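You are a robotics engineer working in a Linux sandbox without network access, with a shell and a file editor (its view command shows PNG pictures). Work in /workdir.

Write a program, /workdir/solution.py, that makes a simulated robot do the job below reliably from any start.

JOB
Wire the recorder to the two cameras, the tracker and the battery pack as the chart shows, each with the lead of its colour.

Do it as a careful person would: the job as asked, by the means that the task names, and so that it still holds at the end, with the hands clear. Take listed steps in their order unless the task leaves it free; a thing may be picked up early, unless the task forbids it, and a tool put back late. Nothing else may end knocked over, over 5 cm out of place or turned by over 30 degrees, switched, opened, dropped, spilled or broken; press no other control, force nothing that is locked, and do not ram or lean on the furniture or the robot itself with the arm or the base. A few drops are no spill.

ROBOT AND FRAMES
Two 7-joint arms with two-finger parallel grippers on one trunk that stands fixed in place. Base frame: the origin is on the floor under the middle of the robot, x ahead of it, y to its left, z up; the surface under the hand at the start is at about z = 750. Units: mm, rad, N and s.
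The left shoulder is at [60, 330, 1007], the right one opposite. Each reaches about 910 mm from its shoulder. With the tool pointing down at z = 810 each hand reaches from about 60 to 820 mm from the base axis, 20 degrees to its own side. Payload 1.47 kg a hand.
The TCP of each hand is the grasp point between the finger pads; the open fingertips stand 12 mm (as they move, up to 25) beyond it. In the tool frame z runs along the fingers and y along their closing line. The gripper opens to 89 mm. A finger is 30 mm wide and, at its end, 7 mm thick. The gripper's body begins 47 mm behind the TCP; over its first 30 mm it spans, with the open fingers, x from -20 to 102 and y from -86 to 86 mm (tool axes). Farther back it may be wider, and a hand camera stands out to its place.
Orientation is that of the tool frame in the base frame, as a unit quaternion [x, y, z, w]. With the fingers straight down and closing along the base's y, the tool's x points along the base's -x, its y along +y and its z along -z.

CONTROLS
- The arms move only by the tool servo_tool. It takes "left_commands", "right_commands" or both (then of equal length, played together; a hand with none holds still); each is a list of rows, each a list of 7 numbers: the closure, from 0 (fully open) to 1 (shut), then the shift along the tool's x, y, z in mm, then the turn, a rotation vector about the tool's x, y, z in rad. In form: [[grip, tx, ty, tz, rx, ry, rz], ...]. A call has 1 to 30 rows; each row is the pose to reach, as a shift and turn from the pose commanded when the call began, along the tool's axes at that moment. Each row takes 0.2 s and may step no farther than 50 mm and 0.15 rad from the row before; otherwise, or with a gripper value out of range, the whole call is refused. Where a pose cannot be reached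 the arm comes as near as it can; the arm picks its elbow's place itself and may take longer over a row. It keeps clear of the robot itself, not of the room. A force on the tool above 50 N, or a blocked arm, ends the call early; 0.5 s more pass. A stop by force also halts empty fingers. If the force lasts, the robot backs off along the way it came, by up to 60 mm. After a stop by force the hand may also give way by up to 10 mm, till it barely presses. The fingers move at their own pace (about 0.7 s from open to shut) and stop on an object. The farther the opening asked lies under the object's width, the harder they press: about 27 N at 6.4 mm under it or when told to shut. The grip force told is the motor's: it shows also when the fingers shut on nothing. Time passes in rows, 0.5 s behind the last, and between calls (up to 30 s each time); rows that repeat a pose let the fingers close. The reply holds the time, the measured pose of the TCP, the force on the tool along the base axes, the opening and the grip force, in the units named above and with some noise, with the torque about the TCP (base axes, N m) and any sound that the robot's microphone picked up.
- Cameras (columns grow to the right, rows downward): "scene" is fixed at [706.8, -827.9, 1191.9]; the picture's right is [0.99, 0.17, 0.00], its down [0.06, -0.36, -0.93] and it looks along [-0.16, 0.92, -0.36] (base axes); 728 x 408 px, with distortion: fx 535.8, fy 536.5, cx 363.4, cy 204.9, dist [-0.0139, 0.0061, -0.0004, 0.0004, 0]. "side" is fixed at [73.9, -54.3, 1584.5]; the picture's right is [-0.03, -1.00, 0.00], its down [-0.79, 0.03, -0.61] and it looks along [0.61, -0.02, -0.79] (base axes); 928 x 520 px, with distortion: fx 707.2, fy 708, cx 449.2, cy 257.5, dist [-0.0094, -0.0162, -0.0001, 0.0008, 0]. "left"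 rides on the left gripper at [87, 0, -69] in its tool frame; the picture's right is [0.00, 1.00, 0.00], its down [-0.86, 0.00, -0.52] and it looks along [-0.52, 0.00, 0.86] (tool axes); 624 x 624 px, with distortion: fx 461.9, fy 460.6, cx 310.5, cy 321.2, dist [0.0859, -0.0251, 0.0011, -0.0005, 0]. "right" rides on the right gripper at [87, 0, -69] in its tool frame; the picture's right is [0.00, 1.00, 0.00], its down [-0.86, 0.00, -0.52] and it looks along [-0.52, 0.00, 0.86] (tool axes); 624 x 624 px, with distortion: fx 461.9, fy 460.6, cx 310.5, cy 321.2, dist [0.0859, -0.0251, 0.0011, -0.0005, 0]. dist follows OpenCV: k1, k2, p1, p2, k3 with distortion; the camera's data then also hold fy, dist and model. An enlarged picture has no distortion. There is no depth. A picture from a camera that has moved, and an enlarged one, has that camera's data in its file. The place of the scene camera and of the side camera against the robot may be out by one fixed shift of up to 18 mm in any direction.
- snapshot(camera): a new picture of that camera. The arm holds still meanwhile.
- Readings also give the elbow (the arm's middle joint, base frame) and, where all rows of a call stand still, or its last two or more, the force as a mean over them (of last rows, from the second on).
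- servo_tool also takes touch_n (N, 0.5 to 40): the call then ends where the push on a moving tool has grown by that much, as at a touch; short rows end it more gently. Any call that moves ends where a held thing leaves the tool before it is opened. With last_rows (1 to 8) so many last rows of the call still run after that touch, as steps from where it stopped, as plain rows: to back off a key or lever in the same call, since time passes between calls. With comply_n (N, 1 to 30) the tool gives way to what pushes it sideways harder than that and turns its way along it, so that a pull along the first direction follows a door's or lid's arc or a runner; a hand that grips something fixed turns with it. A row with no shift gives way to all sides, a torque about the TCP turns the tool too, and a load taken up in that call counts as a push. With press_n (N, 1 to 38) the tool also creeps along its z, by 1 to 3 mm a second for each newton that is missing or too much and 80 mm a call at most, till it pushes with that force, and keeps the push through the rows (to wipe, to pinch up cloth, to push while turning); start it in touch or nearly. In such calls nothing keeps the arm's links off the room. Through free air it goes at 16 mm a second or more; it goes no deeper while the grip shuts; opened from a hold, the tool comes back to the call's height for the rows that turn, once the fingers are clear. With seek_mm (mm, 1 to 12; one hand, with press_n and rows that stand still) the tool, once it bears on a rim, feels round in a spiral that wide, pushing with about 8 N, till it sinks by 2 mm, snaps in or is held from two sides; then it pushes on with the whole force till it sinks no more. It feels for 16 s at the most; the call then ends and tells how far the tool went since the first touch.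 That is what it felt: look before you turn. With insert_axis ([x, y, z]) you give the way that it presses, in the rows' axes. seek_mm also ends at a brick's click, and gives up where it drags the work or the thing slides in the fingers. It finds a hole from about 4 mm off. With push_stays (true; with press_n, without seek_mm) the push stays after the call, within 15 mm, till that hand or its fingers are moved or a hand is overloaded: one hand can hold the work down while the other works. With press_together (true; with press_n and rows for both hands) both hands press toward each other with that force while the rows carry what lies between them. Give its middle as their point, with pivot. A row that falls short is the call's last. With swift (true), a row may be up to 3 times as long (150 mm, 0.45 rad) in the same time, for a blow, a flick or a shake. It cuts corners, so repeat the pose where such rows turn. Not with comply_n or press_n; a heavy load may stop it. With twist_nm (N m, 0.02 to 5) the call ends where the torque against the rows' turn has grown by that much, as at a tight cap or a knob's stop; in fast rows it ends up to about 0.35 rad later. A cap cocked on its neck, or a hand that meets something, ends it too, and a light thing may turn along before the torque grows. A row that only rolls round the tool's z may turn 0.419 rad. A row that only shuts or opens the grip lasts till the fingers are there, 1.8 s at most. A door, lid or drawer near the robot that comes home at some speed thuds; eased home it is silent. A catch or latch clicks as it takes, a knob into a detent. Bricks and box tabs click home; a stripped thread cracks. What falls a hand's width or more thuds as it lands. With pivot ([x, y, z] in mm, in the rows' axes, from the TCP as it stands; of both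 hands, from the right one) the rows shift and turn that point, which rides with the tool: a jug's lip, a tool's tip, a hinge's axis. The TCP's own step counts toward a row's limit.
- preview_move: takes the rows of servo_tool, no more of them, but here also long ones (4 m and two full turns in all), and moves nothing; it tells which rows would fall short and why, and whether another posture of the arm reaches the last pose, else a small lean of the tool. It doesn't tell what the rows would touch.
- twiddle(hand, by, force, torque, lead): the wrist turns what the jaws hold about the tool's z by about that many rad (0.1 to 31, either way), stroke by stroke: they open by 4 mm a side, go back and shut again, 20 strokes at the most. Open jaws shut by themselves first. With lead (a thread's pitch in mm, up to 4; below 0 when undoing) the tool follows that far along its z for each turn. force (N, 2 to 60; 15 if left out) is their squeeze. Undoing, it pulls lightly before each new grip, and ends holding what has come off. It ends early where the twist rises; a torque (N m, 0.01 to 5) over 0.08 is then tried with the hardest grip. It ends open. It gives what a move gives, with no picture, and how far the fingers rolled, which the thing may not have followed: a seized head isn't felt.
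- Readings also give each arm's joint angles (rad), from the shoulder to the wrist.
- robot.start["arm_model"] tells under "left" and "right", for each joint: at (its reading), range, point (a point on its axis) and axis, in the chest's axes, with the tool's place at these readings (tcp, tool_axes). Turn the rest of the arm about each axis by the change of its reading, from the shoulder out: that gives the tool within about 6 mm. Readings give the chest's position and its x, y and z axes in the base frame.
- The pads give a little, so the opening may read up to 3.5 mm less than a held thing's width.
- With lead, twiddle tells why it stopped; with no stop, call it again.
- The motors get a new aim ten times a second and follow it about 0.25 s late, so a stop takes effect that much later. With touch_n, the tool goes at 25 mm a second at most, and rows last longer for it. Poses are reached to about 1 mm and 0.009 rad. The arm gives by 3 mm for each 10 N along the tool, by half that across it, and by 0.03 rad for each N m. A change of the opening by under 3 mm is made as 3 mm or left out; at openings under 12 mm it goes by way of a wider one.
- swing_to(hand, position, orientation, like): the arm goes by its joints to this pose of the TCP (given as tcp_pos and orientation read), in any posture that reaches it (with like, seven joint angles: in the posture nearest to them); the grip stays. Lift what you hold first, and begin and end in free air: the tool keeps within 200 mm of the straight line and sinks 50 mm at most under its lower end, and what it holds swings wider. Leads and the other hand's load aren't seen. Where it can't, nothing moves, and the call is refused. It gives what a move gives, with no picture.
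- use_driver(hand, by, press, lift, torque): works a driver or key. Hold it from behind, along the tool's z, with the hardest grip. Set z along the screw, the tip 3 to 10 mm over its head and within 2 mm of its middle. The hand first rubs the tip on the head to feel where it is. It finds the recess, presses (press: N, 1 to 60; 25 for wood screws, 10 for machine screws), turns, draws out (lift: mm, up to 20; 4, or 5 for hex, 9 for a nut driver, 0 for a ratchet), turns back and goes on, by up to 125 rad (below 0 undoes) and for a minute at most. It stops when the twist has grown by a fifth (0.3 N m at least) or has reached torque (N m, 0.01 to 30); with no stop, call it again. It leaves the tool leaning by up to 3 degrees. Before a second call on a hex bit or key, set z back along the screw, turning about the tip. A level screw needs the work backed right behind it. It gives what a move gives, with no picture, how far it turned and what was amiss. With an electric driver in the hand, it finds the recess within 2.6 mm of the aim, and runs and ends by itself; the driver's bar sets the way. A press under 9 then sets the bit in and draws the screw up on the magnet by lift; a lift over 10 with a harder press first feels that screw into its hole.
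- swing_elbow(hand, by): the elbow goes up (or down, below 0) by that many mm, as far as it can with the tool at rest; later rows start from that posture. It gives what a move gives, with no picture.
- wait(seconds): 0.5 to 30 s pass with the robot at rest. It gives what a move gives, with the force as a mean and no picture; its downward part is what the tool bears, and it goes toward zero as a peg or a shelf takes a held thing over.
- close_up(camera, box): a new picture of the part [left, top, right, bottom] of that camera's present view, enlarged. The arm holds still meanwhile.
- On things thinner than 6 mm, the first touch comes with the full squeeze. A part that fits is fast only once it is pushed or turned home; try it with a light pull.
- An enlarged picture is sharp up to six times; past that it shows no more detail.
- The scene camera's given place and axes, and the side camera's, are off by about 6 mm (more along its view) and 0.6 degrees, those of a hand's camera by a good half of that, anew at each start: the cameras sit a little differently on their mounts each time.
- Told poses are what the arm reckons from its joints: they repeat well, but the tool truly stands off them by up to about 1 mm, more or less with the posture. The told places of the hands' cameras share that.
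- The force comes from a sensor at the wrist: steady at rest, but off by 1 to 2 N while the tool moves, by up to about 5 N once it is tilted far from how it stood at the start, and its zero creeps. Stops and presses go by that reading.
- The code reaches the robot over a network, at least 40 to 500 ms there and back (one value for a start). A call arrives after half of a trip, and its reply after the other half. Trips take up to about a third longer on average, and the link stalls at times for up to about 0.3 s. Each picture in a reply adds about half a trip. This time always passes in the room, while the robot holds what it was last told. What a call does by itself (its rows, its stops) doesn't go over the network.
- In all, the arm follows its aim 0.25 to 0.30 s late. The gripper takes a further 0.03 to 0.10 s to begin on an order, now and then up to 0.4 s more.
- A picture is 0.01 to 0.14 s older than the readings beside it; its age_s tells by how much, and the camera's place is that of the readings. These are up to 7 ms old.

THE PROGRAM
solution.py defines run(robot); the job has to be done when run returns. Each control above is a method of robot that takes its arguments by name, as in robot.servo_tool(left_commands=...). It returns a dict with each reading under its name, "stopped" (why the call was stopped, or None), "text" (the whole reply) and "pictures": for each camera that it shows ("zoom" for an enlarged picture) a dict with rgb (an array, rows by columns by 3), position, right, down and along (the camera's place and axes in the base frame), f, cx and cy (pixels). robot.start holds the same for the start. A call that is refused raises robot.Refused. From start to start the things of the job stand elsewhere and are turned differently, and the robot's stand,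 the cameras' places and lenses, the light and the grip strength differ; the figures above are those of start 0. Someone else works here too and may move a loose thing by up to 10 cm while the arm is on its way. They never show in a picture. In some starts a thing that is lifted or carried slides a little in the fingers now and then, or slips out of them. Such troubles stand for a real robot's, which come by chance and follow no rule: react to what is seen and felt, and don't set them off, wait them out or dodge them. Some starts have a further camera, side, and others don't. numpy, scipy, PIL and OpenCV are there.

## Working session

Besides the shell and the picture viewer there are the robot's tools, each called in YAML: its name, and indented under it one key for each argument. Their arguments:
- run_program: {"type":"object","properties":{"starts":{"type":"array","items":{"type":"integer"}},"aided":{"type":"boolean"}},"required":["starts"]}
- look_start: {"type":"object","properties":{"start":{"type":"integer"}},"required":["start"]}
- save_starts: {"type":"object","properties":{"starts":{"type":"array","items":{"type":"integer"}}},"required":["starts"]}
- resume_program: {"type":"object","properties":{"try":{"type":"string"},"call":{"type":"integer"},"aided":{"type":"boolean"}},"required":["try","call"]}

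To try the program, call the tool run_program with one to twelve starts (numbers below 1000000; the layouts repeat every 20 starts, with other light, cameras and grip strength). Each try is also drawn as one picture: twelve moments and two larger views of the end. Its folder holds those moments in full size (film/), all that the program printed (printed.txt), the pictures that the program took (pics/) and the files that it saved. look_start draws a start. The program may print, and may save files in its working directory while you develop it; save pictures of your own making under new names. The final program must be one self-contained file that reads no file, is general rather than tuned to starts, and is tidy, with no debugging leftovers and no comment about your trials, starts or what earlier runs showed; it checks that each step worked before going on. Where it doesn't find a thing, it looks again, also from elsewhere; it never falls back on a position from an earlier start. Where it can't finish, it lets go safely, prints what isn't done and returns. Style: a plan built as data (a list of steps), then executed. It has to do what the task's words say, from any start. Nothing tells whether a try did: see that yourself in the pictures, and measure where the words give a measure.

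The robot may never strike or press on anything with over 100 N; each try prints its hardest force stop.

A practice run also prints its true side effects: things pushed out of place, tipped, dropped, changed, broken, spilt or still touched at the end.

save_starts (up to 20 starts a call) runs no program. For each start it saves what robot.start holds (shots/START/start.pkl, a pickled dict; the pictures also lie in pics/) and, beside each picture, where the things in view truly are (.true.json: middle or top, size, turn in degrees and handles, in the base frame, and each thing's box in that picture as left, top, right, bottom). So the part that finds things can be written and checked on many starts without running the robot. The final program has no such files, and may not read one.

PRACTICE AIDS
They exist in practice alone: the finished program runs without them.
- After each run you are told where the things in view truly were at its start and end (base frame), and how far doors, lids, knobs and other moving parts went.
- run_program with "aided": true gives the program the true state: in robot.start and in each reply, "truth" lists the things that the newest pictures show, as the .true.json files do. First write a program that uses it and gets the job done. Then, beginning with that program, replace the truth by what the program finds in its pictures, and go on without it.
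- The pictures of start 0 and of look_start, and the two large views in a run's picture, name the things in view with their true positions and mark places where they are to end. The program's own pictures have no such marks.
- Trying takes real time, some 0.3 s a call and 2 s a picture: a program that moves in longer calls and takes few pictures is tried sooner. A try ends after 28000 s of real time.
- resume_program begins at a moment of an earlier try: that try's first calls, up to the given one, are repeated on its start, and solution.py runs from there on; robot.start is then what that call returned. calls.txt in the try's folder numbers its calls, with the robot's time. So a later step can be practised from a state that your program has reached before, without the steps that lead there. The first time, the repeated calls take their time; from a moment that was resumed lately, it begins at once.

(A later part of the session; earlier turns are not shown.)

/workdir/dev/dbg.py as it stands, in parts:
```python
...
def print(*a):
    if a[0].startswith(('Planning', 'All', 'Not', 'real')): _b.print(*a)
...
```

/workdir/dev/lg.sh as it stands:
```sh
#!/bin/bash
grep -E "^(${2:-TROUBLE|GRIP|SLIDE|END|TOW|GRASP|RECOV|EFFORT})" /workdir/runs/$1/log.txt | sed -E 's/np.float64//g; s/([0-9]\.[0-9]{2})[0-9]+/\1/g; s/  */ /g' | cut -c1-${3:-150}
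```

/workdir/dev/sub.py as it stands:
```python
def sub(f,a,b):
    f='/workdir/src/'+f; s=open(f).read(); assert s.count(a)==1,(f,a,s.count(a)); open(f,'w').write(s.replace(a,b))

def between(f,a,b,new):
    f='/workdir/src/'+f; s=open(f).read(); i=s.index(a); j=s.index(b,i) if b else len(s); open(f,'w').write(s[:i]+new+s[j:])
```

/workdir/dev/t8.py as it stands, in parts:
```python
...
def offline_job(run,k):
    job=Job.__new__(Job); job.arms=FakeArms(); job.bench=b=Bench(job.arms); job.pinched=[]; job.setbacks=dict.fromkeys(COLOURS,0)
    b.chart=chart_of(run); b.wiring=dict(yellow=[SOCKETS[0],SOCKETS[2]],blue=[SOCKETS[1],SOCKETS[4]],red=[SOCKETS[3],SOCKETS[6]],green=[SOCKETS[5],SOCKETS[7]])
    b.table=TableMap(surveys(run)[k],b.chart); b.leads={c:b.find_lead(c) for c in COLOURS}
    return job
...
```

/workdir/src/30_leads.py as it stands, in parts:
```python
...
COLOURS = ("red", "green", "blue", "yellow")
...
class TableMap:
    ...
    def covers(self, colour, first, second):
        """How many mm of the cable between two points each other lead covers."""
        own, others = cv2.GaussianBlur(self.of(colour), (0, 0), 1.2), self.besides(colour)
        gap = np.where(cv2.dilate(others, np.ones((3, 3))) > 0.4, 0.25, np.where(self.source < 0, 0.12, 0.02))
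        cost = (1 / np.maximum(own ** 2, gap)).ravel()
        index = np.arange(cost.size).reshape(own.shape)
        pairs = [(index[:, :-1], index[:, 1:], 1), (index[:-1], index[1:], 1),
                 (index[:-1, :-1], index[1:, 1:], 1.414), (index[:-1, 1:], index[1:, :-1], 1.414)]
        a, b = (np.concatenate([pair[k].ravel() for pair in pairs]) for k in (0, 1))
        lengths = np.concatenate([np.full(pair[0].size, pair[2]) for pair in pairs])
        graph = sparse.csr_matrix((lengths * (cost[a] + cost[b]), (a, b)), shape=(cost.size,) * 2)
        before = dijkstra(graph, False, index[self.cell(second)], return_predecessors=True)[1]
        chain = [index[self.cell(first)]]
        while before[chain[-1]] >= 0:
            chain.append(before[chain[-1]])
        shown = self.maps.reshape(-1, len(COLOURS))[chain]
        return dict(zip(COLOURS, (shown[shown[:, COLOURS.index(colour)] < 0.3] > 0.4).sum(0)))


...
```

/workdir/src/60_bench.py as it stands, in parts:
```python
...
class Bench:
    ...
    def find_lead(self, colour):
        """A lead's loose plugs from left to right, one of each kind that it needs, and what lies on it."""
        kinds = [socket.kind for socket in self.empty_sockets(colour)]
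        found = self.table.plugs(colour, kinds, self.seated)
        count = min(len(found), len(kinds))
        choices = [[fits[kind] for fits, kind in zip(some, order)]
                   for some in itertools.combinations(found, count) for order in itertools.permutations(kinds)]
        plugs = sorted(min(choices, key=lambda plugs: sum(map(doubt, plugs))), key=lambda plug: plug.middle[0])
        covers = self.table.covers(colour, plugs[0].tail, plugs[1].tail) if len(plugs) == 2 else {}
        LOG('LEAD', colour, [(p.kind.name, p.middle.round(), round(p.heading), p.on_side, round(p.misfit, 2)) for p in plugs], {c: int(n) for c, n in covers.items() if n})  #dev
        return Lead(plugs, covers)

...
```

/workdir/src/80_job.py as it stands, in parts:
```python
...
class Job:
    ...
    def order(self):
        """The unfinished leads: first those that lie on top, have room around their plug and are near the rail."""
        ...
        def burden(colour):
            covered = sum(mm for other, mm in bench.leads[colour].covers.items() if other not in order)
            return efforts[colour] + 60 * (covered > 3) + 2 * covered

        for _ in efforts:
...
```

```bash
cd /workdir && for r in runs/019_* runs/020_*; do echo $r; grep -E '^(LEAD|EFFORT)' $r/log.txt | head -5 | sed -E 's/\[\(.*\)\]//; s/np.float64//g; s/([0-9]\.[0-9]{1})[0-9]+/\1/g' | tr '\n' ' '; echo; done
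```

```text
runs/019_start12
LEAD red  {} LEAD green  {'red': 63, 'yellow': 1} LEAD blue  {} LEAD yellow  {} EFFORT {'red': 55, 'green': 55, 'blue': (33.0), 'yellow': (20.5)} 
runs/019_start14
LEAD red  {} LEAD green  {} LEAD blue  {} LEAD yellow  {} EFFORT {'red': 55, 'green': (22.1), 'blue': (32.0), 'yellow': (21.0)} 
runs/019_start17
LEAD red  {} LEAD green  {} LEAD blue  {} LEAD yellow  {} EFFORT {'red': 55, 'green': (11.6), 'blue': (28.1), 'yellow': (21.8)} 
runs/019_start5
LEAD red  {'green': 4} LEAD green  {'yellow': 10} LEAD blue  {'green': 4, 'yellow': 3} LEAD yellow  {} EFFORT {'red': (11.8), 'green': (68.8), 'blue': (11.6), 'yellow': (19.5)} 
runs/020_start20
LEAD red  {} LEAD green  {'yellow': 6} LEAD blue  {} LEAD yellow  {} EFFORT {'red': 55, 'green': (19.9), 'blue': (32.6), 'yellow': (28.6)} 
runs/020_start21
LEAD red  {} LEAD green  {'yellow': 6} LEAD blue  {} LEAD yellow  {'green': 7} EFFORT {'red': (16.3), 'green': (24.2), 'blue': (29.4), 'yellow': (24.8)} 
runs/020_start22
LEAD red  {} LEAD green  {} LEAD blue  {} LEAD yellow  {'blue': 15} EFFORT {'red': (7.7), 'green': (10.0), 'blue': (73.4), 'yellow': (32.4)} 
runs/020_start23
LEAD red  {} LEAD green  {} LEAD blue  {} LEAD yellow  {} EFFORT {'red': (10.0), 'green': (19.0), 'blue': (33.2), 'yellow': (23.1)} 
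runs/020_start24
LEAD red  {} LEAD green  {'yellow': 6} LEAD blue  {} LEAD yellow  {} EFFORT {'red': (23.6), 'green': (61.0), 'blue': (28.5), 'yellow': (21.8)} 
runs/020_start26
LEAD red  {} LEAD green  {} LEAD blue  {} LEAD yellow  {'green': 4} EFFORT {'red': (19.6), 'green': (16.8), 'blue': (40.3), 'yellow': (22.5)} 
runs/020_start27
LEAD red  {'green': 20} LEAD green  {'red': 27} LEAD blue  {} LEAD yellow  {} EFFORT {'red': (8.3), 'green': 55, 'blue': (32.6), 'yellow': (26.6)} 
runs/020_start29
LEAD red  {} LEAD green  {'yellow': 5} LEAD blue  {} LEAD yellow  {'green': 3} EFFORT {'red': 55, 'green': (17.8), 'blue': (29.7), 'yellow': (22.1)} 
```

```bash
cd /workdir && python3 - <<'EOF'
exec(open('/workdir/dev/sub.py').read())
sub('30_leads.py', '"""How many mm of the cable between two points each other lead covers."""', '"""Which leads lie on the cable between two points, weighted from 2 at the first to 1 at the second."""')
sub('30_leads.py', '''        return dict(zip(COLOURS, (shown[shown[:, COLOURS.index(colour)] < 0.3] > 0.4).sum(0)))
''', '''        covered = (shown.T > 0.4) & (shown[:, COLOURS.index(colour)] < 0.3)
        return dict(zip(COLOURS, (np.linspace(2, 1, len(chain)) * covered).max(1) * (covered.sum(1) > 1)))
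''')
sub('80_job.py', '''            covered = sum(mm for other, mm in bench.leads[colour].covers.items() if other not in order)
            return efforts[colour] + 60 * (covered > 3) + 2 * covered
''', '''            covers = bench.leads[colour].covers
            return efforts[colour] + 60 * sum(covers[other] for other in covers if other not in order)
''')
sub('60_bench.py', "{c: int(n) for c, n in covers.items() if n}", "{c: round(float(n), 1) for c, n in covers.items() if n}")
EOF
dev/build.sh; python3 dev/lint.py; cat > dev/t19.py <<'EOF'
__name__='x'
exec(open('/workdir/dev/t8.py').read())
for run in sys.argv[1:]:
    job=offline_job('runs/'+run,0); b=job.bench
    print(run,job.order(),{c:{k:round(float(v),1) for k,v in b.leads[c].covers.items() if v} for c in COLOURS})
EOF
python3 dev/t19.py 019_start5 019_start12 020_start21 020_start27 020_start29
```

```text
undefined set()
unused ['last'] ['_']
unknown members set()
long [1482, 1485, 1500, 1501, 1502, 1507]
019_start5 ['yellow', 'green', 'blue', 'red'] {'red': {'green': 1.6}, 'green': {'yellow': 1.9}, 'blue': {'green': 1.4, 'yellow': 1.4}, 'yellow': {}}
019_start12 ['yellow', 'blue', 'red', 'green'] {'red': {}, 'green': {'red': 1.8}, 'blue': {}, 'yellow': {}}
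020_start21 ['red', 'blue', 'yellow', 'green'] {'red': {}, 'green': {'yellow': 1.6}, 'blue': {}, 'yellow': {'green': 1.4}}
020_start27 ['yellow', 'blue', 'red', 'green'] {'red': {'green': 1.5}, 'green': {'red': 1.4}, 'blue': {}, 'yellow': {}}
020_start29 ['blue', 'red', 'green', 'yellow'] {'red': {}, 'green': {'yellow': 1.5}, 'blue': {}, 'yellow': {'green': 1.5}}
```

run_program:
  starts: [28,30,31,33,35,36,38,39]
  aided: true

```text
start 28: the program ran to its end; ended at 616 s after 435 calls; force stops 0; side effects: none; picture: runs/024_start28/film.png
truly, at the start (base frame, mm): yellow lead middle [691.0, 74.0, 753.0]; yellow plug middle [827.0, -62.0, 757.0], turned -130.0 degrees; yellow plug middle [570.0, 225.0, 757.0], turned 35.0 degrees; red lead middle [660.0, -100.0, 752.0]; red plug middle [544.0, 52.0, 755.0], turned 37.0 degrees; red plug middle [775.0, -250.0, 755.0], turned -143.0 degrees; blue lead middle [775.0, -28.0, 752.0]; blue plug middle [883.0, -185.0, 755.0], turned -145.0 degrees; blue plug middle [668.0, 129.0, 755.0], turned 35.0 degrees; green lead middle [650.0, 10.0, 752.0]; green plug middle [522.0, 151.0, 756.0], turned 42.0 degrees; green plug middle [779.0, -131.0, 756.0], turned -138.0 degrees
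truly, at the end (base frame, mm): yellow lead middle [385.0, -115.0, 767.0]; yellow plug middle [507.0, -101.0, 786.0], turned -45.0 degrees; yellow plug middle [391.0, 16.0, 786.0], turned -45.0 degrees; red lead middle [528.0, -259.0, 767.0]; red plug middle [534.0, -131.0, 786.0], turned -45.0 degrees; red plug middle [646.0, -245.0, 786.0], turned -45.0 degrees; blue lead middle [442.0, -174.0, 769.0]; blue plug middle [562.0, -159.0, 786.0], turned -45.0 degrees; blue plug middle [448.0, -47.0, 786.0], turned -45.0 degrees; green lead middle [586.0, -317.0, 768.0]; green plug middle [591.0, -187.0, 786.0], turned -45.0 degrees; green plug middle [707.0, -304.0, 786.0], turned -45.0 degrees; shipping label middle [877.0, -340.0, 825.0], turned -45.0 degrees; camera box middle [785.0, -439.0, 771.0], turned -41.0 degrees; label feeder middle [895.0, -321.0, 787.0], turned -45.0 degrees; return carton left bottom flap middle [905.0, -594.0, 759.0], turned to 0.0 degrees (shut 90.0, open 0.0)
truly, parts that move: return carton left bottom flap turns from 90 (shut) to 0 (open) degrees: 0 at the start, 0 to 0 on the way, 0 at the end; return carton left wall turns from 90 (shut) to 0 (open) degrees: 2 at the start, 2 to 2 on the way, 2 at the end
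All four leads are plugged in.
real 539 calls 435

start 30: the program ran to its end; ended at 670 s after 456 calls; force stops 0; side effects: none; picture: runs/024_start30/film.png
truly, at the start (base frame, mm): yellow lead middle [697.0, 33.0, 753.0]; yellow plug middle [836.0, -99.0, 757.0], turned -137.0 degrees; yellow plug middle [557.0, 164.0, 757.0], turned 46.0 degrees; red lead middle [644.0, -112.0, 752.0]; red plug middle [515.0, 28.0, 755.0], turned 43.0 degrees; red plug middle [773.0, -251.0, 755.0], turned -137.0 degrees; blue lead middle [770.0, -39.0, 752.0]; blue plug middle [887.0, -189.0, 755.0], turned -141.0 degrees; blue plug middle [652.0, 107.0, 755.0], turned 39.0 degrees; green lead middle [705.0, -66.0, 752.0]; green plug middle [573.0, 72.0, 756.0], turned 44.0 degrees; green plug middle [837.0, -203.0, 756.0], turned -136.0 degrees; wiring chart middle [817.0, 143.0, 883.0], turned -49.0 degrees; camera box middle [785.0, -439.0, 771.0], turned -41.0 degrees
truly, at the end (base frame, mm): yellow lead middle [385.0, -115.0, 767.0]; yellow plug middle [507.0, -101.0, 786.0], turned -45.0 degrees; yellow plug middle [391.0, 16.0, 786.0], turned -45.0 degrees; red lead middle [528.0, -259.0, 767.0]; red plug middle [534.0, -131.0, 786.0], turned -45.0 degrees; red plug middle [647.0, -245.0, 786.0], turned -45.0 degrees; blue lead middle [443.0, -174.0, 769.0]; blue plug middle [563.0, -159.0, 786.0], turned -45.0 degrees; blue plug middle [449.0, -47.0, 786.0], turned -45.0 degrees; green lead middle [586.0, -318.0, 768.0]; green plug middle [591.0, -187.0, 786.0], turned -44.0 degrees; green plug middle [708.0, -304.0, 786.0], turned -45.0 degrees; shipping label middle [877.0, -340.0, 825.0], turned -45.0 degrees; camera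 box middle [785.0, -439.0, 771.0], turned -41.0 degrees; label feeder middle [895.0, -321.0, 787.0], turned -45.0 degrees; return carton left wall middle [969.0, -530.0, 759.0], turned to 2.0 degrees (shut 90.0, open 0.0)
truly, parts that move: return carton left wall turns from 90 (shut) to 0 (open) degrees: 2 at the start, 2 to 2 on the way, 2 at the end
All four leads are plugged in.
real 566 calls 456

start 31: the program ran to its end; ended at 1035 s after 676 calls; force stops 0; side effects: wr blue lead a on the floor; wr blue lead b on the floor; picture: runs/024_start31/film.png
truly, at the start (base frame, mm): yellow lead middle [686.0, 79.0, 753.0]; yellow plug middle [839.0, -36.0, 757.0], turned -131.0 degrees; yellow plug middle [532.0, 194.0, 757.0], turned 51.0 degrees; red lead middle [585.0, -25.0, 752.0]; red plug middle [460.0, 118.0, 755.0], turned 41.0 degrees; red plug middle [710.0, -168.0, 755.0], turned -139.0 degrees; blue lead middle [768.0, -7.0, 753.0]; blue plug middle [882.0, -153.0, 755.0], turned -137.0 degrees; blue plug middle [634.0, 107.0, 755.0], turned 69.0 degrees; green lead middle [676.0, -24.0, 752.0]; green plug middle [541.0, 111.0, 756.0], turned 45.0 degrees; green plug middle [811.0, -159.0, 756.0], turned -135.0 degrees
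truly, at the end (base frame, mm): yellow lead middle [387.0, -113.0, 763.0]; yellow plug middle [507.0, -101.0, 786.0], turned -45.0 degrees; yellow plug middle [391.0, 16.0, 786.0], turned -44.0 degrees; red lead middle [528.0, -259.0, 767.0]; red plug middle [534.0, -131.0, 786.0], turned -45.0 degrees; red plug middle [647.0, -245.0, 786.0], turned -44.0 degrees; blue lead middle [488.0, 274.0, 13.0]; blue plug middle [398.0, 191.0, 9.0], turned -155.0 degrees; blue plug middle [460.0, 221.0, 6.0], turned -1.0 degrees; green lead middle [586.0, -317.0, 768.0]; green plug middle [591.0, -187.0, 786.0], turned -45.0 degrees; green plug middle [708.0, -304.0, 786.0], turned -45.0 degrees; shipping label middle [877.0, -340.0, 825.0], turned -45.0 degrees; camera box middle [785.0, -439.0, 771.0], turned -41.0 degrees; label feeder middle [895.0, -321.0, 787.0], turned -45.0 degrees; return carton left bottom flap middle [905.0, -594.0, 759.0], turned to 0.0 degrees (shut 90.0, open 0.0)
truly, parts that move: return carton left bottom flap turns from 90 (shut) to 0 (open) degrees: 0 at the start, 0 to 0 on the way, 0 at the end; return carton left wall turns from 90 (shut) to 0 (open) degrees: 2 at the start, 2 to 2 on the way, 2 at the end
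Planning anew: the blue lead could not be laid clear.
Planning anew: the blue lead could not be laid clear.
Planning anew: the blue lead could not be laid clear.
Planning anew: the blue lead could not be laid clear.
Planning anew: the blue lead could not be laid clear.
Planning anew: the blue lead could not be laid clear.
Planning anew: the blue lead could not be laid clear.
Planning anew: the blue lead could not be laid clear.
Not done. Still empty: camera B, recorder CAM B
real 829 calls 676

start 33: the program ran to its end; ended at 670 s after 458 calls; force stops 0; side effects: none; picture: runs/024_start33/film.png
truly, at the start (base frame, mm): yellow lead middle [699.0, 38.0, 753.0]; yellow plug middle [814.0, -116.0, 757.0], turned -142.0 degrees; yellow plug middle [584.0, 193.0, 757.0], turned 37.0 degrees; red lead middle [601.0, -11.0, 752.0]; red plug middle [475.0, 132.0, 755.0], turned 41.0 degrees; red plug middle [726.0, -153.0, 755.0], turned -140.0 degrees; blue lead middle [779.0, -30.0, 753.0]; blue plug middle [892.0, -180.0, 755.0], turned -141.0 degrees; blue plug middle [645.0, 93.0, 755.0], turned 62.0 degrees; green lead middle [688.0, -71.0, 752.0]; green plug middle [574.0, 83.0, 756.0], turned 36.0 degrees; green plug middle [797.0, -227.0, 756.0], turned -150.0 degrees
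truly, at the end (base frame, mm): yellow lead middle [384.0, -115.0, 767.0]; yellow plug middle [507.0, -101.0, 786.0], turned -45.0 degrees; yellow plug middle [391.0, 16.0, 786.0], turned -45.0 degrees; red lead middle [528.0, -259.0, 767.0]; red plug middle [534.0, -131.0, 786.0], turned -45.0 degrees; red plug middle [647.0, -245.0, 786.0], turned -45.0 degrees; blue lead middle [443.0, -174.0, 768.0]; blue plug middle [562.0, -159.0, 786.0], turned -45.0 degrees; blue plug middle [448.0, -47.0, 786.0], turned -45.0 degrees; green lead middle [586.0, -317.0, 768.0]; green plug middle [591.0, -187.0, 786.0], turned -45.0 degrees; green plug middle [708.0, -304.0, 786.0], turned -45.0 degrees; shipping label middle [877.0, -340.0, 825.0], turned -45.0 degrees; camera box middle [785.0, -439.0, 771.0], turned -41.0 degrees; label feeder middle [895.0, -321.0, 787.0], turned -45.0 degrees
truly, parts that move: return carton left wall turns from 90 (shut) to 0 (open) degrees: 2 at the start, 2 to 2 on the way, 2 at the end; return carton left bottom flap turns from 90 (shut) to 0 (open) degrees: 0 at the start, 0 to 0 on the way, 0 at the end
All four leads are plugged in.
real 580 calls 458

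start 35: the program ran to its end; ended at 787 s after 578 calls; force stops 0; side effects: none; picture: runs/024_start35/film.png
truly, at the start (base frame, mm): yellow lead middle [664.0, 31.0, 753.0]; yellow plug middle [791.0, -113.0, 757.0], turned -139.0 degrees; yellow plug middle [539.0, 176.0, 757.0], turned 41.0 degrees; red lead middle [595.0, -39.0, 752.0]; red plug middle [471.0, 105.0, 755.0], turned 41.0 degrees; red plug middle [719.0, -183.0, 755.0], turned -139.0 degrees; blue lead middle [768.0, -5.0, 752.0]; blue plug middle [895.0, -147.0, 755.0], turned -138.0 degrees; blue plug middle [642.0, 136.0, 755.0], turned 42.0 degrees; green lead middle [714.0, -62.0, 752.0]; green plug middle [565.0, 58.0, 756.0], turned 52.0 degrees; green plug middle [864.0, -180.0, 756.0], turned -128.0 degrees; wiring chart middle [783.0, 176.0, 883.0], turned -45.0 degrees
truly, at the end (base frame, mm): yellow lead middle [387.0, -114.0, 763.0]; yellow plug middle [507.0, -101.0, 786.0], turned -45.0 degrees; yellow plug middle [391.0, 16.0, 786.0], turned -45.0 degrees; red lead middle [528.0, -259.0, 767.0]; red plug middle [534.0, -131.0, 786.0], turned -45.0 degrees; red plug middle [646.0, -245.0, 786.0], turned -45.0 degrees; blue lead middle [443.0, -175.0, 769.0]; blue plug middle [563.0, -159.0, 786.0], turned -45.0 degrees; blue plug middle [448.0, -47.0, 786.0], turned -45.0 degrees; green lead middle [586.0, -318.0, 768.0]; green plug middle [591.0, -187.0, 786.0], turned -45.0 degrees; green plug middle [708.0, -304.0, 786.0], turned -45.0 degrees; shipping label middle [877.0, -340.0, 825.0], turned -45.0 degrees; camera box middle [785.0, -439.0, 771.0], turned -41.0 degrees; label feeder middle [895.0, -321.0, 787.0], turned -45.0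 degrees; return carton left bottom flap middle [905.0, -594.0, 759.0], turned to 0.0 degrees (shut 90.0, open 0.0)
truly, parts that move: return carton left bottom flap turns from 90 (shut) to 0 (open) degrees: 0 at the start, 0 to 0 on the way, 0 at the end; return carton left wall turns from 90 (shut) to 0 (open) degrees: 2 at the start, 2 to 2 on the way, 2 at the end
All four leads are plugged in.
real 701 calls 578

start 36: the program ran to its end; ended at 701 s after 431 calls; force stops 0; side effects: none; picture: runs/024_start36/film.png
truly, at the start (base frame, mm): yellow lead middle [655.0, 56.0, 753.0]; yellow plug middle [793.0, -79.0, 757.0], turned -134.0 degrees; yellow plug middle [518.0, 190.0, 757.0], turned 46.0 degrees; red lead middle [640.0, -55.0, 753.0]; red plug middle [513.0, 82.0, 755.0], turned 51.0 degrees; red plug middle [758.0, -200.0, 755.0], turned -137.0 degrees; blue lead middle [734.0, 70.0, 752.0]; blue plug middle [870.0, -63.0, 755.0], turned -134.0 degrees; blue plug middle [598.0, 202.0, 755.0], turned 46.0 degrees; green lead middle [702.0, -98.0, 752.0]; green plug middle [550.0, 14.0, 756.0], turned 49.0 degrees; green plug middle [852.0, -216.0, 756.0], turned -127.0 degrees
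truly, at the end (base frame, mm): yellow lead middle [385.0, -115.0, 767.0]; yellow plug middle [507.0, -101.0, 786.0], turned -45.0 degrees; yellow plug middle [391.0, 16.0, 786.0], turned -45.0 degrees; red lead middle [528.0, -259.0, 767.0]; red plug middle [534.0, -130.0, 786.0], turned -45.0 degrees; red plug middle [646.0, -245.0, 786.0], turned -45.0 degrees; blue lead middle [442.0, -174.0, 769.0]; blue plug middle [562.0, -159.0, 786.0], turned -45.0 degrees; blue plug middle [449.0, -47.0, 786.0], turned -45.0 degrees; green lead middle [586.0, -317.0, 768.0]; green plug middle [591.0, -187.0, 786.0], turned -45.0 degrees; green plug middle [708.0, -304.0, 786.0], turned -45.0 degrees; shipping label middle [877.0, -340.0, 825.0], turned -45.0 degrees; camera box middle [785.0, -439.0, 771.0], turned -41.0 degrees; label feeder middle [895.0, -321.0, 787.0], turned -45.0 degrees; return carton left bottom flap middle [905.0, -594.0, 759.0], turned to 0.0 degrees (shut 90.0, open 0.0)
truly, parts that move: return carton left bottom flap turns from 90 (shut) to 0 (open) degrees: 0 at the start, 0 to 0 on the way, 0 at the end; return carton left wall turns from 90 (shut) to 0 (open) degrees: 2 at the start, 2 to 2 on the way, 2 at the end
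All four leads are plugged in.
real 574 calls 431

start 38: the program ran to its end; ended at 862 s after 619 calls; force stops 0; side effects: none; picture: runs/024_start38/film.png
truly, at the start (base frame, mm): yellow lead middle [667.0, 59.0, 753.0]; yellow plug middle [792.0, -88.0, 757.0], turned -140.0 degrees; yellow plug middle [543.0, 206.0, 757.0], turned 40.0 degrees; red lead middle [633.0, -62.0, 752.0]; red plug middle [504.0, 76.0, 755.0], turned 39.0 degrees; red plug middle [762.0, -198.0, 755.0], turned -138.0 degrees; blue lead middle [792.0, -46.0, 752.0]; blue plug middle [911.0, -194.0, 755.0], turned -141.0 degrees; blue plug middle [672.0, 101.0, 755.0], turned 39.0 degrees; green lead middle [600.0, -3.0, 754.0]; green plug middle [499.0, 152.0, 756.0], turned 36.0 degrees; green plug middle [704.0, -156.0, 757.0], turned -142.0 degrees
truly, at the end (base frame, mm): yellow lead middle [386.0, -116.0, 767.0]; yellow plug middle [507.0, -101.0, 786.0], turned -45.0 degrees; yellow plug middle [391.0, 16.0, 786.0], turned -45.0 degrees; red lead middle [528.0, -259.0, 766.0]; red plug middle [534.0, -131.0, 786.0], turned -45.0 degrees; red plug middle [646.0, -245.0, 785.0], turned -45.0 degrees; blue lead middle [443.0, -174.0, 768.0]; blue plug middle [562.0, -159.0, 786.0], turned -45.0 degrees; blue plug middle [448.0, -47.0, 786.0], turned -45.0 degrees; green lead middle [588.0, -318.0, 767.0]; green plug middle [591.0, -187.0, 786.0], turned -44.0 degrees; green plug middle [708.0, -304.0, 786.0], turned -45.0 degrees; shipping label middle [877.0, -340.0, 825.0], turned -45.0 degrees; camera box middle [785.0, -439.0, 771.0], turned -41.0 degrees; label feeder middle [895.0, -321.0, 787.0], turned -45.0 degrees; return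 carton left bottom flap middle [905.0, -594.0, 759.0], turned to 0.0 degrees (shut 90.0, open 0.0)
truly, parts that move: return carton left bottom flap turns from 90 (shut) to 0 (open) degrees: 0 at the start, 0 to 0 on the way, 0 at the end; return carton left wall turns from 90 (shut) to 0 (open) degrees: 2 at the start, 2 to 2 on the way, 2 at the end
All four leads are plugged in.
real 742 calls 619

start 39: the program ran to its end; ended at 659 s after 456 calls; force stops 0; side effects: none; picture: runs/024_start39/film.png
truly, at the start (base frame, mm): yellow lead middle [671.0, 49.0, 753.0]; yellow plug middle [784.0, -107.0, 757.0], turned -144.0 degrees; yellow plug middle [557.0, 204.0, 757.0], turned 36.0 degrees; red lead middle [616.0, -54.0, 752.0]; red plug middle [478.0, 78.0, 755.0], turned 46.0 degrees; red plug middle [753.0, -185.0, 755.0], turned -134.0 degrees; blue lead middle [748.0, -15.0, 752.0]; blue plug middle [863.0, -166.0, 755.0], turned -143.0 degrees; blue plug middle [634.0, 136.0, 755.0], turned 37.0 degrees; green lead middle [687.0, -76.0, 752.0]; green plug middle [561.0, 67.0, 756.0], turned 41.0 degrees; green plug middle [813.0, -219.0, 756.0], turned -139.0 degrees; wiring chart middle [798.0, 156.0, 883.0], turned -44.0 degrees
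truly, at the end (base frame, mm): yellow lead middle [385.0, -116.0, 767.0]; yellow plug middle [507.0, -101.0, 786.0], turned -45.0 degrees; yellow plug middle [391.0, 16.0, 786.0], turned -45.0 degrees; red lead middle [528.0, -259.0, 767.0]; red plug middle [534.0, -131.0, 786.0], turned -45.0 degrees; red plug middle [646.0, -245.0, 785.0], turned -45.0 degrees; blue lead middle [442.0, -174.0, 768.0]; blue plug middle [562.0, -159.0, 786.0], turned -46.0 degrees; blue plug middle [448.0, -47.0, 786.0], turned -45.0 degrees; green lead middle [587.0, -318.0, 766.0]; green plug middle [591.0, -187.0, 785.0], turned -45.0 degrees; green plug middle [707.0, -304.0, 786.0], turned -45.0 degrees; shipping label middle [877.0, -340.0, 825.0], turned -45.0 degrees; camera box middle [785.0, -439.0, 771.0], turned -41.0 degrees; label feeder middle [895.0, -321.0, 787.0], turned -45.0 degrees; return carton left bottom flap middle [905.0, -594.0, 759.0], turned to 0.0 degrees (shut 90.0, open 0.0)
truly, parts that move: return carton left bottom flap turns from 90 (shut) to 0 (open) degrees: 0 at the start, 0 to 0 on the way, 0 at the end; return carton left wall turns from 90 (shut) to 0 (open) degrees: 2 at the start, 2 to 2 on the way, 2 at the end
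Planning anew: the blue plug slipped out of the left hand.
All four leads are plugged in.
real 537 calls 456
```

```bash
cd /workdir; dev/lg.sh 024_start31 'STEP|TROUBLE|LEAD|EFFORT|SEEN|GRASP|DRAG|GRIP|SLIDE|END|TOW|     T' 220 | head -120
```

```text
STEP find the rail
 T y [353.5 268.3 7.0] 4 t90; y [-26.2 213.9 7.0] 186 t90; r [-23.4 109.2 5.0] 176 t90; r [355.6 83.8 5.0] 356 t90; b [466.6 216.0 5.0] 358 t90; b [107.4 224.5 5.0] 204 t89; g [38.8 161.6 6.0] 180 t90; g [420.7 161.6 6.0
 T 
 T 
 T 
 T 
 T 
 T 
 T 
STEP read the chart
 T 
STEP look over the table
 T 
 T 
 T 
 T 
LEAD red [('USB-A', array([-22., 110., 6.]), 176, False, (0.08)), ('USB-C', array([357., 84., 5.]), -4, False, (0.07))] {}
LEAD green [('barrel', array([ 41., 162., 6.]), 180, False, (0.08)), ('barrel', array([421., 162., 6.]), 0, False, (0.09))] {}
LEAD blue [('USB-C', array([108., 224., 5.]), -156, False, (0.11)), ('USB-A', array([467., 217., 6.]), -1, False, (0.12))] {'yellow': 1.5}
LEAD yellow [('network', array([-22., 215., 7.]), -175, False, (0.12)), ('network', array([352., 269., 7.]), 5, False, (0.09))] {'blue': 1.6}
EFFORT {'red': (12.25), 'green': (17.11), 'blue': (55.93), 'yellow': (32.21)}
STEP lay the red lead ready
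STEP take one of its plugs
 T 
SEEN red USB-A False [-22.37 110.09 5.5 ] 176.02 0.09
GRASP [-16.66 112.95 28.58] [176.02 -0. 8. ] 28 -0.40
 T r [-23.4 119.1 80.0] 176 t90; r [343.6 84.5 5.0] 352 t90
GRIP left USB-A 17.6 [ 19.65 0. -23.06] -0.6 0.1 [ 0. 0.29 -7.92]
STEP take its other plug
TOW [357.03 84.38 5. ] [250.78 112.85 5. ] 165
 T r [-54.5 192.7 188.0] 166 t90; r [239.6 113.5 5.0] 343 t90
SEEN red USB-C False [240.33 114.48 5. ] -16.35 0.07
 T 
SEEN red USB-C False [240.43 114.55 5. ] -16.42 0.06
GRASP [236.59 115.68 25.9 ] [163.57 -0. 0. ] 20 -6.0
 T r [239.6 114.9 80.0] 344 t90
GRIP right USB-C 14.0 [-19.84 -0. -20.64] 0.6 0.12 [180. -0.06 0.1 ]
STEP carry it over the rail
STEP plug it into the recorder CAM A socket
 T r [205.0 -47.0 70.0] 90 t90; r [446.1 -56.2 100.0] 90 t90
SLIDE left [-0.64 -0.76 -0.39 -0.83 1.54] 0.12 
END False False [204.99 3.91 35.89] [-0.48 3.33 1.9 ]
END False False [205.12 2.89 35.96] [0.5 1.77 1.4 ]
END False False [205.21 -0.93 36.23] [ 0.07 -0.64 0.6 ]
END False False [205.58 -0.39 35.81] [-0.28 -0.42 0.1 ]
END False False [204.91 0.08 36.09] [-0.07 -0.35 1.8 ]
END False False [204.5 -1.89 32.69] [ 0. 0.14 -0.1 ]
END False False [204.68 -3.59 39.28] [ 0.42 -0.28 -0.6 ]
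END False False [206.25 -3.69 33.66] [ 0.14 -0. -0.1 ]
END False False [203.27 -3.44 34.98] [ 0.42 -0.14 0.5 ]
END False False [205.21 -0.77 36.89] [-0.21 -0.07 0.4 ]
END False False [204.79 0.23 36.79] [-0.42 0. 0.1 ]
 T r [201.5 -46.3 5.0] 125 t90
SEEN red USB-A False [201.92 -46.77 5.5 ] 124.28 0.10
 T 
SEEN red USB-A False [202.25 -46.89 5.5 ] 124.68 0.08
GRASP [205.38 -51.41 25.9 ] [124.69 -0. 0. ] 28 -8.4
 T r [201.5 -46.3 81.0] 125 t90
GRIP left USB-A 16.8 [ 19.98 -0. -20.83] 0.0 0.12 [ 0. -0.01 0.16]
 T r [206.4 -47.0 70.0] 91 t90
SLIDE left [-0.43 -0.53 0.08 -0.71 -0.19] 0.12 
END True True [205.26 8.12 36.02] [-1.48 2.06 2.6 ]
STEP plug it into the camera A socket
 T r [205.0 -14.5 36.0] 90 t90; r [365.5 -46.3 70.0] 90 t90
SLIDE right [-1.02 0.11 -0.26 -1.37 -0.36] 0.11 
END False False [365.76 -2.28 36.08] [ 0.07 -0.21 0.1 ]
END False False [365.35 -2.94 33.45] [0. 0. 0.4]
END True True [364.51 6.73 35.91] [ 3.14 5.5 -4.1 ]
STEP check the sockets and look over the table
 T r [365.5 -15.2 36.0] 91 t91
 T 
 T 
 T 
LEAD green [('barrel', array([ 42., 161., 6.]), 180, False, (0.08)), ('barrel', array([421., 162., 6.]), 0, False, (0.09))] {}
LEAD blue [('USB-C', array([109., 223., 5.]), -156, False, (0.11)), ('USB-A', array([467., 217., 6.]), -1, False, (0.12))] {'yellow': 1.6}
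LEAD yellow [('network', array([-21., 214., 7.]), -175, False, (0.11)), ('network', array([352., 269., 7.]), 5, False, (0.09))] {'blue': 1.6}
STEP lay the green lead ready
STEP take one of its plugs
 T 
SEEN green barrel False [ 40.66 161.88 6.5 ] 179.95 0.09
GRASP [ 46.66 161.88 25.9 ] [179.95 -0. 0. ] 24 -7.19
 T g [38.8 161.6 81.0] 180 t91; g [410.1 160.9 6.0] 358 t90
GRIP left barrel 13.2 [ 20.08 -0. -19.86] 0.1 0.09 [-0. 0.17 0.19]
STEP take its other plug
TOW [421.47 161.91 6.5 ] [315.22 133.44 6.5 ] 195
 T g [9.8 50.6 191.0] 195 t91; g [307.5 131.9 6.0] 14 t90
SEEN green barrel False [308.14 132.67 6.5 ] 14.16 0.07
 T 
SEEN green barrel False [308.1 133. 6.5] 14.12 0.08
GRASP [302.28 131.54 25.9 ] [-165.88 -0. 0. ] 24 -7.19
 T g [307.5 133.3 82.0] 14 t90
GRIP right barrel 13.2 [-19.83 -0. -19.13] 0.9 0.12 [180. -0.3 -0.2]
STEP carry it over the rail
STEP plug it into the recorder POWER socket
 T g [283.5 -46.3 70.0] 90 t91; g [526.0 -54.1 101.0] 90 t89
SLIDE left [ 0.47 -0.38 -0.01 1.38 0.26] 0.1 
END True True [285.33 9.25 35.73] [ 1.28 1.83 -0.3 ]
STEP plug it into the battery socket
 T g [284.9 -13.8 36.0] 90 t91; g [450.4 -47.7 70.0] 90 t90
SLIDE right [-1.15 0.13 -0.43 -1.09 -0.48] 0.1 
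END True True [449.53 10.17 36.12] [ 2.79 6.14 -1.9 ]
STEP check the sockets and look over the table
 T g [450.4 -13.8 36.0] 90 t90
 T 
 T 
 T 
LEAD blue [('USB-C', array([109., 224., 5.]), -156, False, (0.11)), ('USB-A', array([467., 217., 6.]), -1, False, (0.12))] {'yellow': 1.6}
LEAD yellow [('network', array([-21., 214., 7.]), -174, False, (0.12)), ('network', array([352., 269., 7.]), 5, False, (0.09))] {'blue': 1.6}
STEP lay the yellow lead ready
STEP take one of its plugs
 T 
SEEN yellow network False [-24.26 214.94 7. ] -173.63 0.11
GRASP [-16.8 215.77 25.9 ] [-173.64 -0. 0. ] 27 -8.1
 T y [337.9 265.5 7.0] 6 t89; y [-26.9 214.6 83.0] 187 t90; b [97.5 221.7 6.0] 196 t87
GRIP left network 16.0 [ 20.25 0. -19.06] -0.3 0.12 [0. 0.18 0.18]
STEP take its other plug
TOW [352.38 268.91 7. ] [196.49 178.91 7. ] 210
 T y [218.4 137.5 9.0] 24 t82; y [-78.6 17.3 192.0] 211 t90; b [341.5 189.9 5.0] 24 t90; b [62.2 177.8 9.0] 83 t76
SEEN yellow network False [218.16 138.5 7. ] 26.73 0.23
 T y [-79.3 18.0 192.0] 211 t90; b [62.2 177.8 9.0] 83 t75
```

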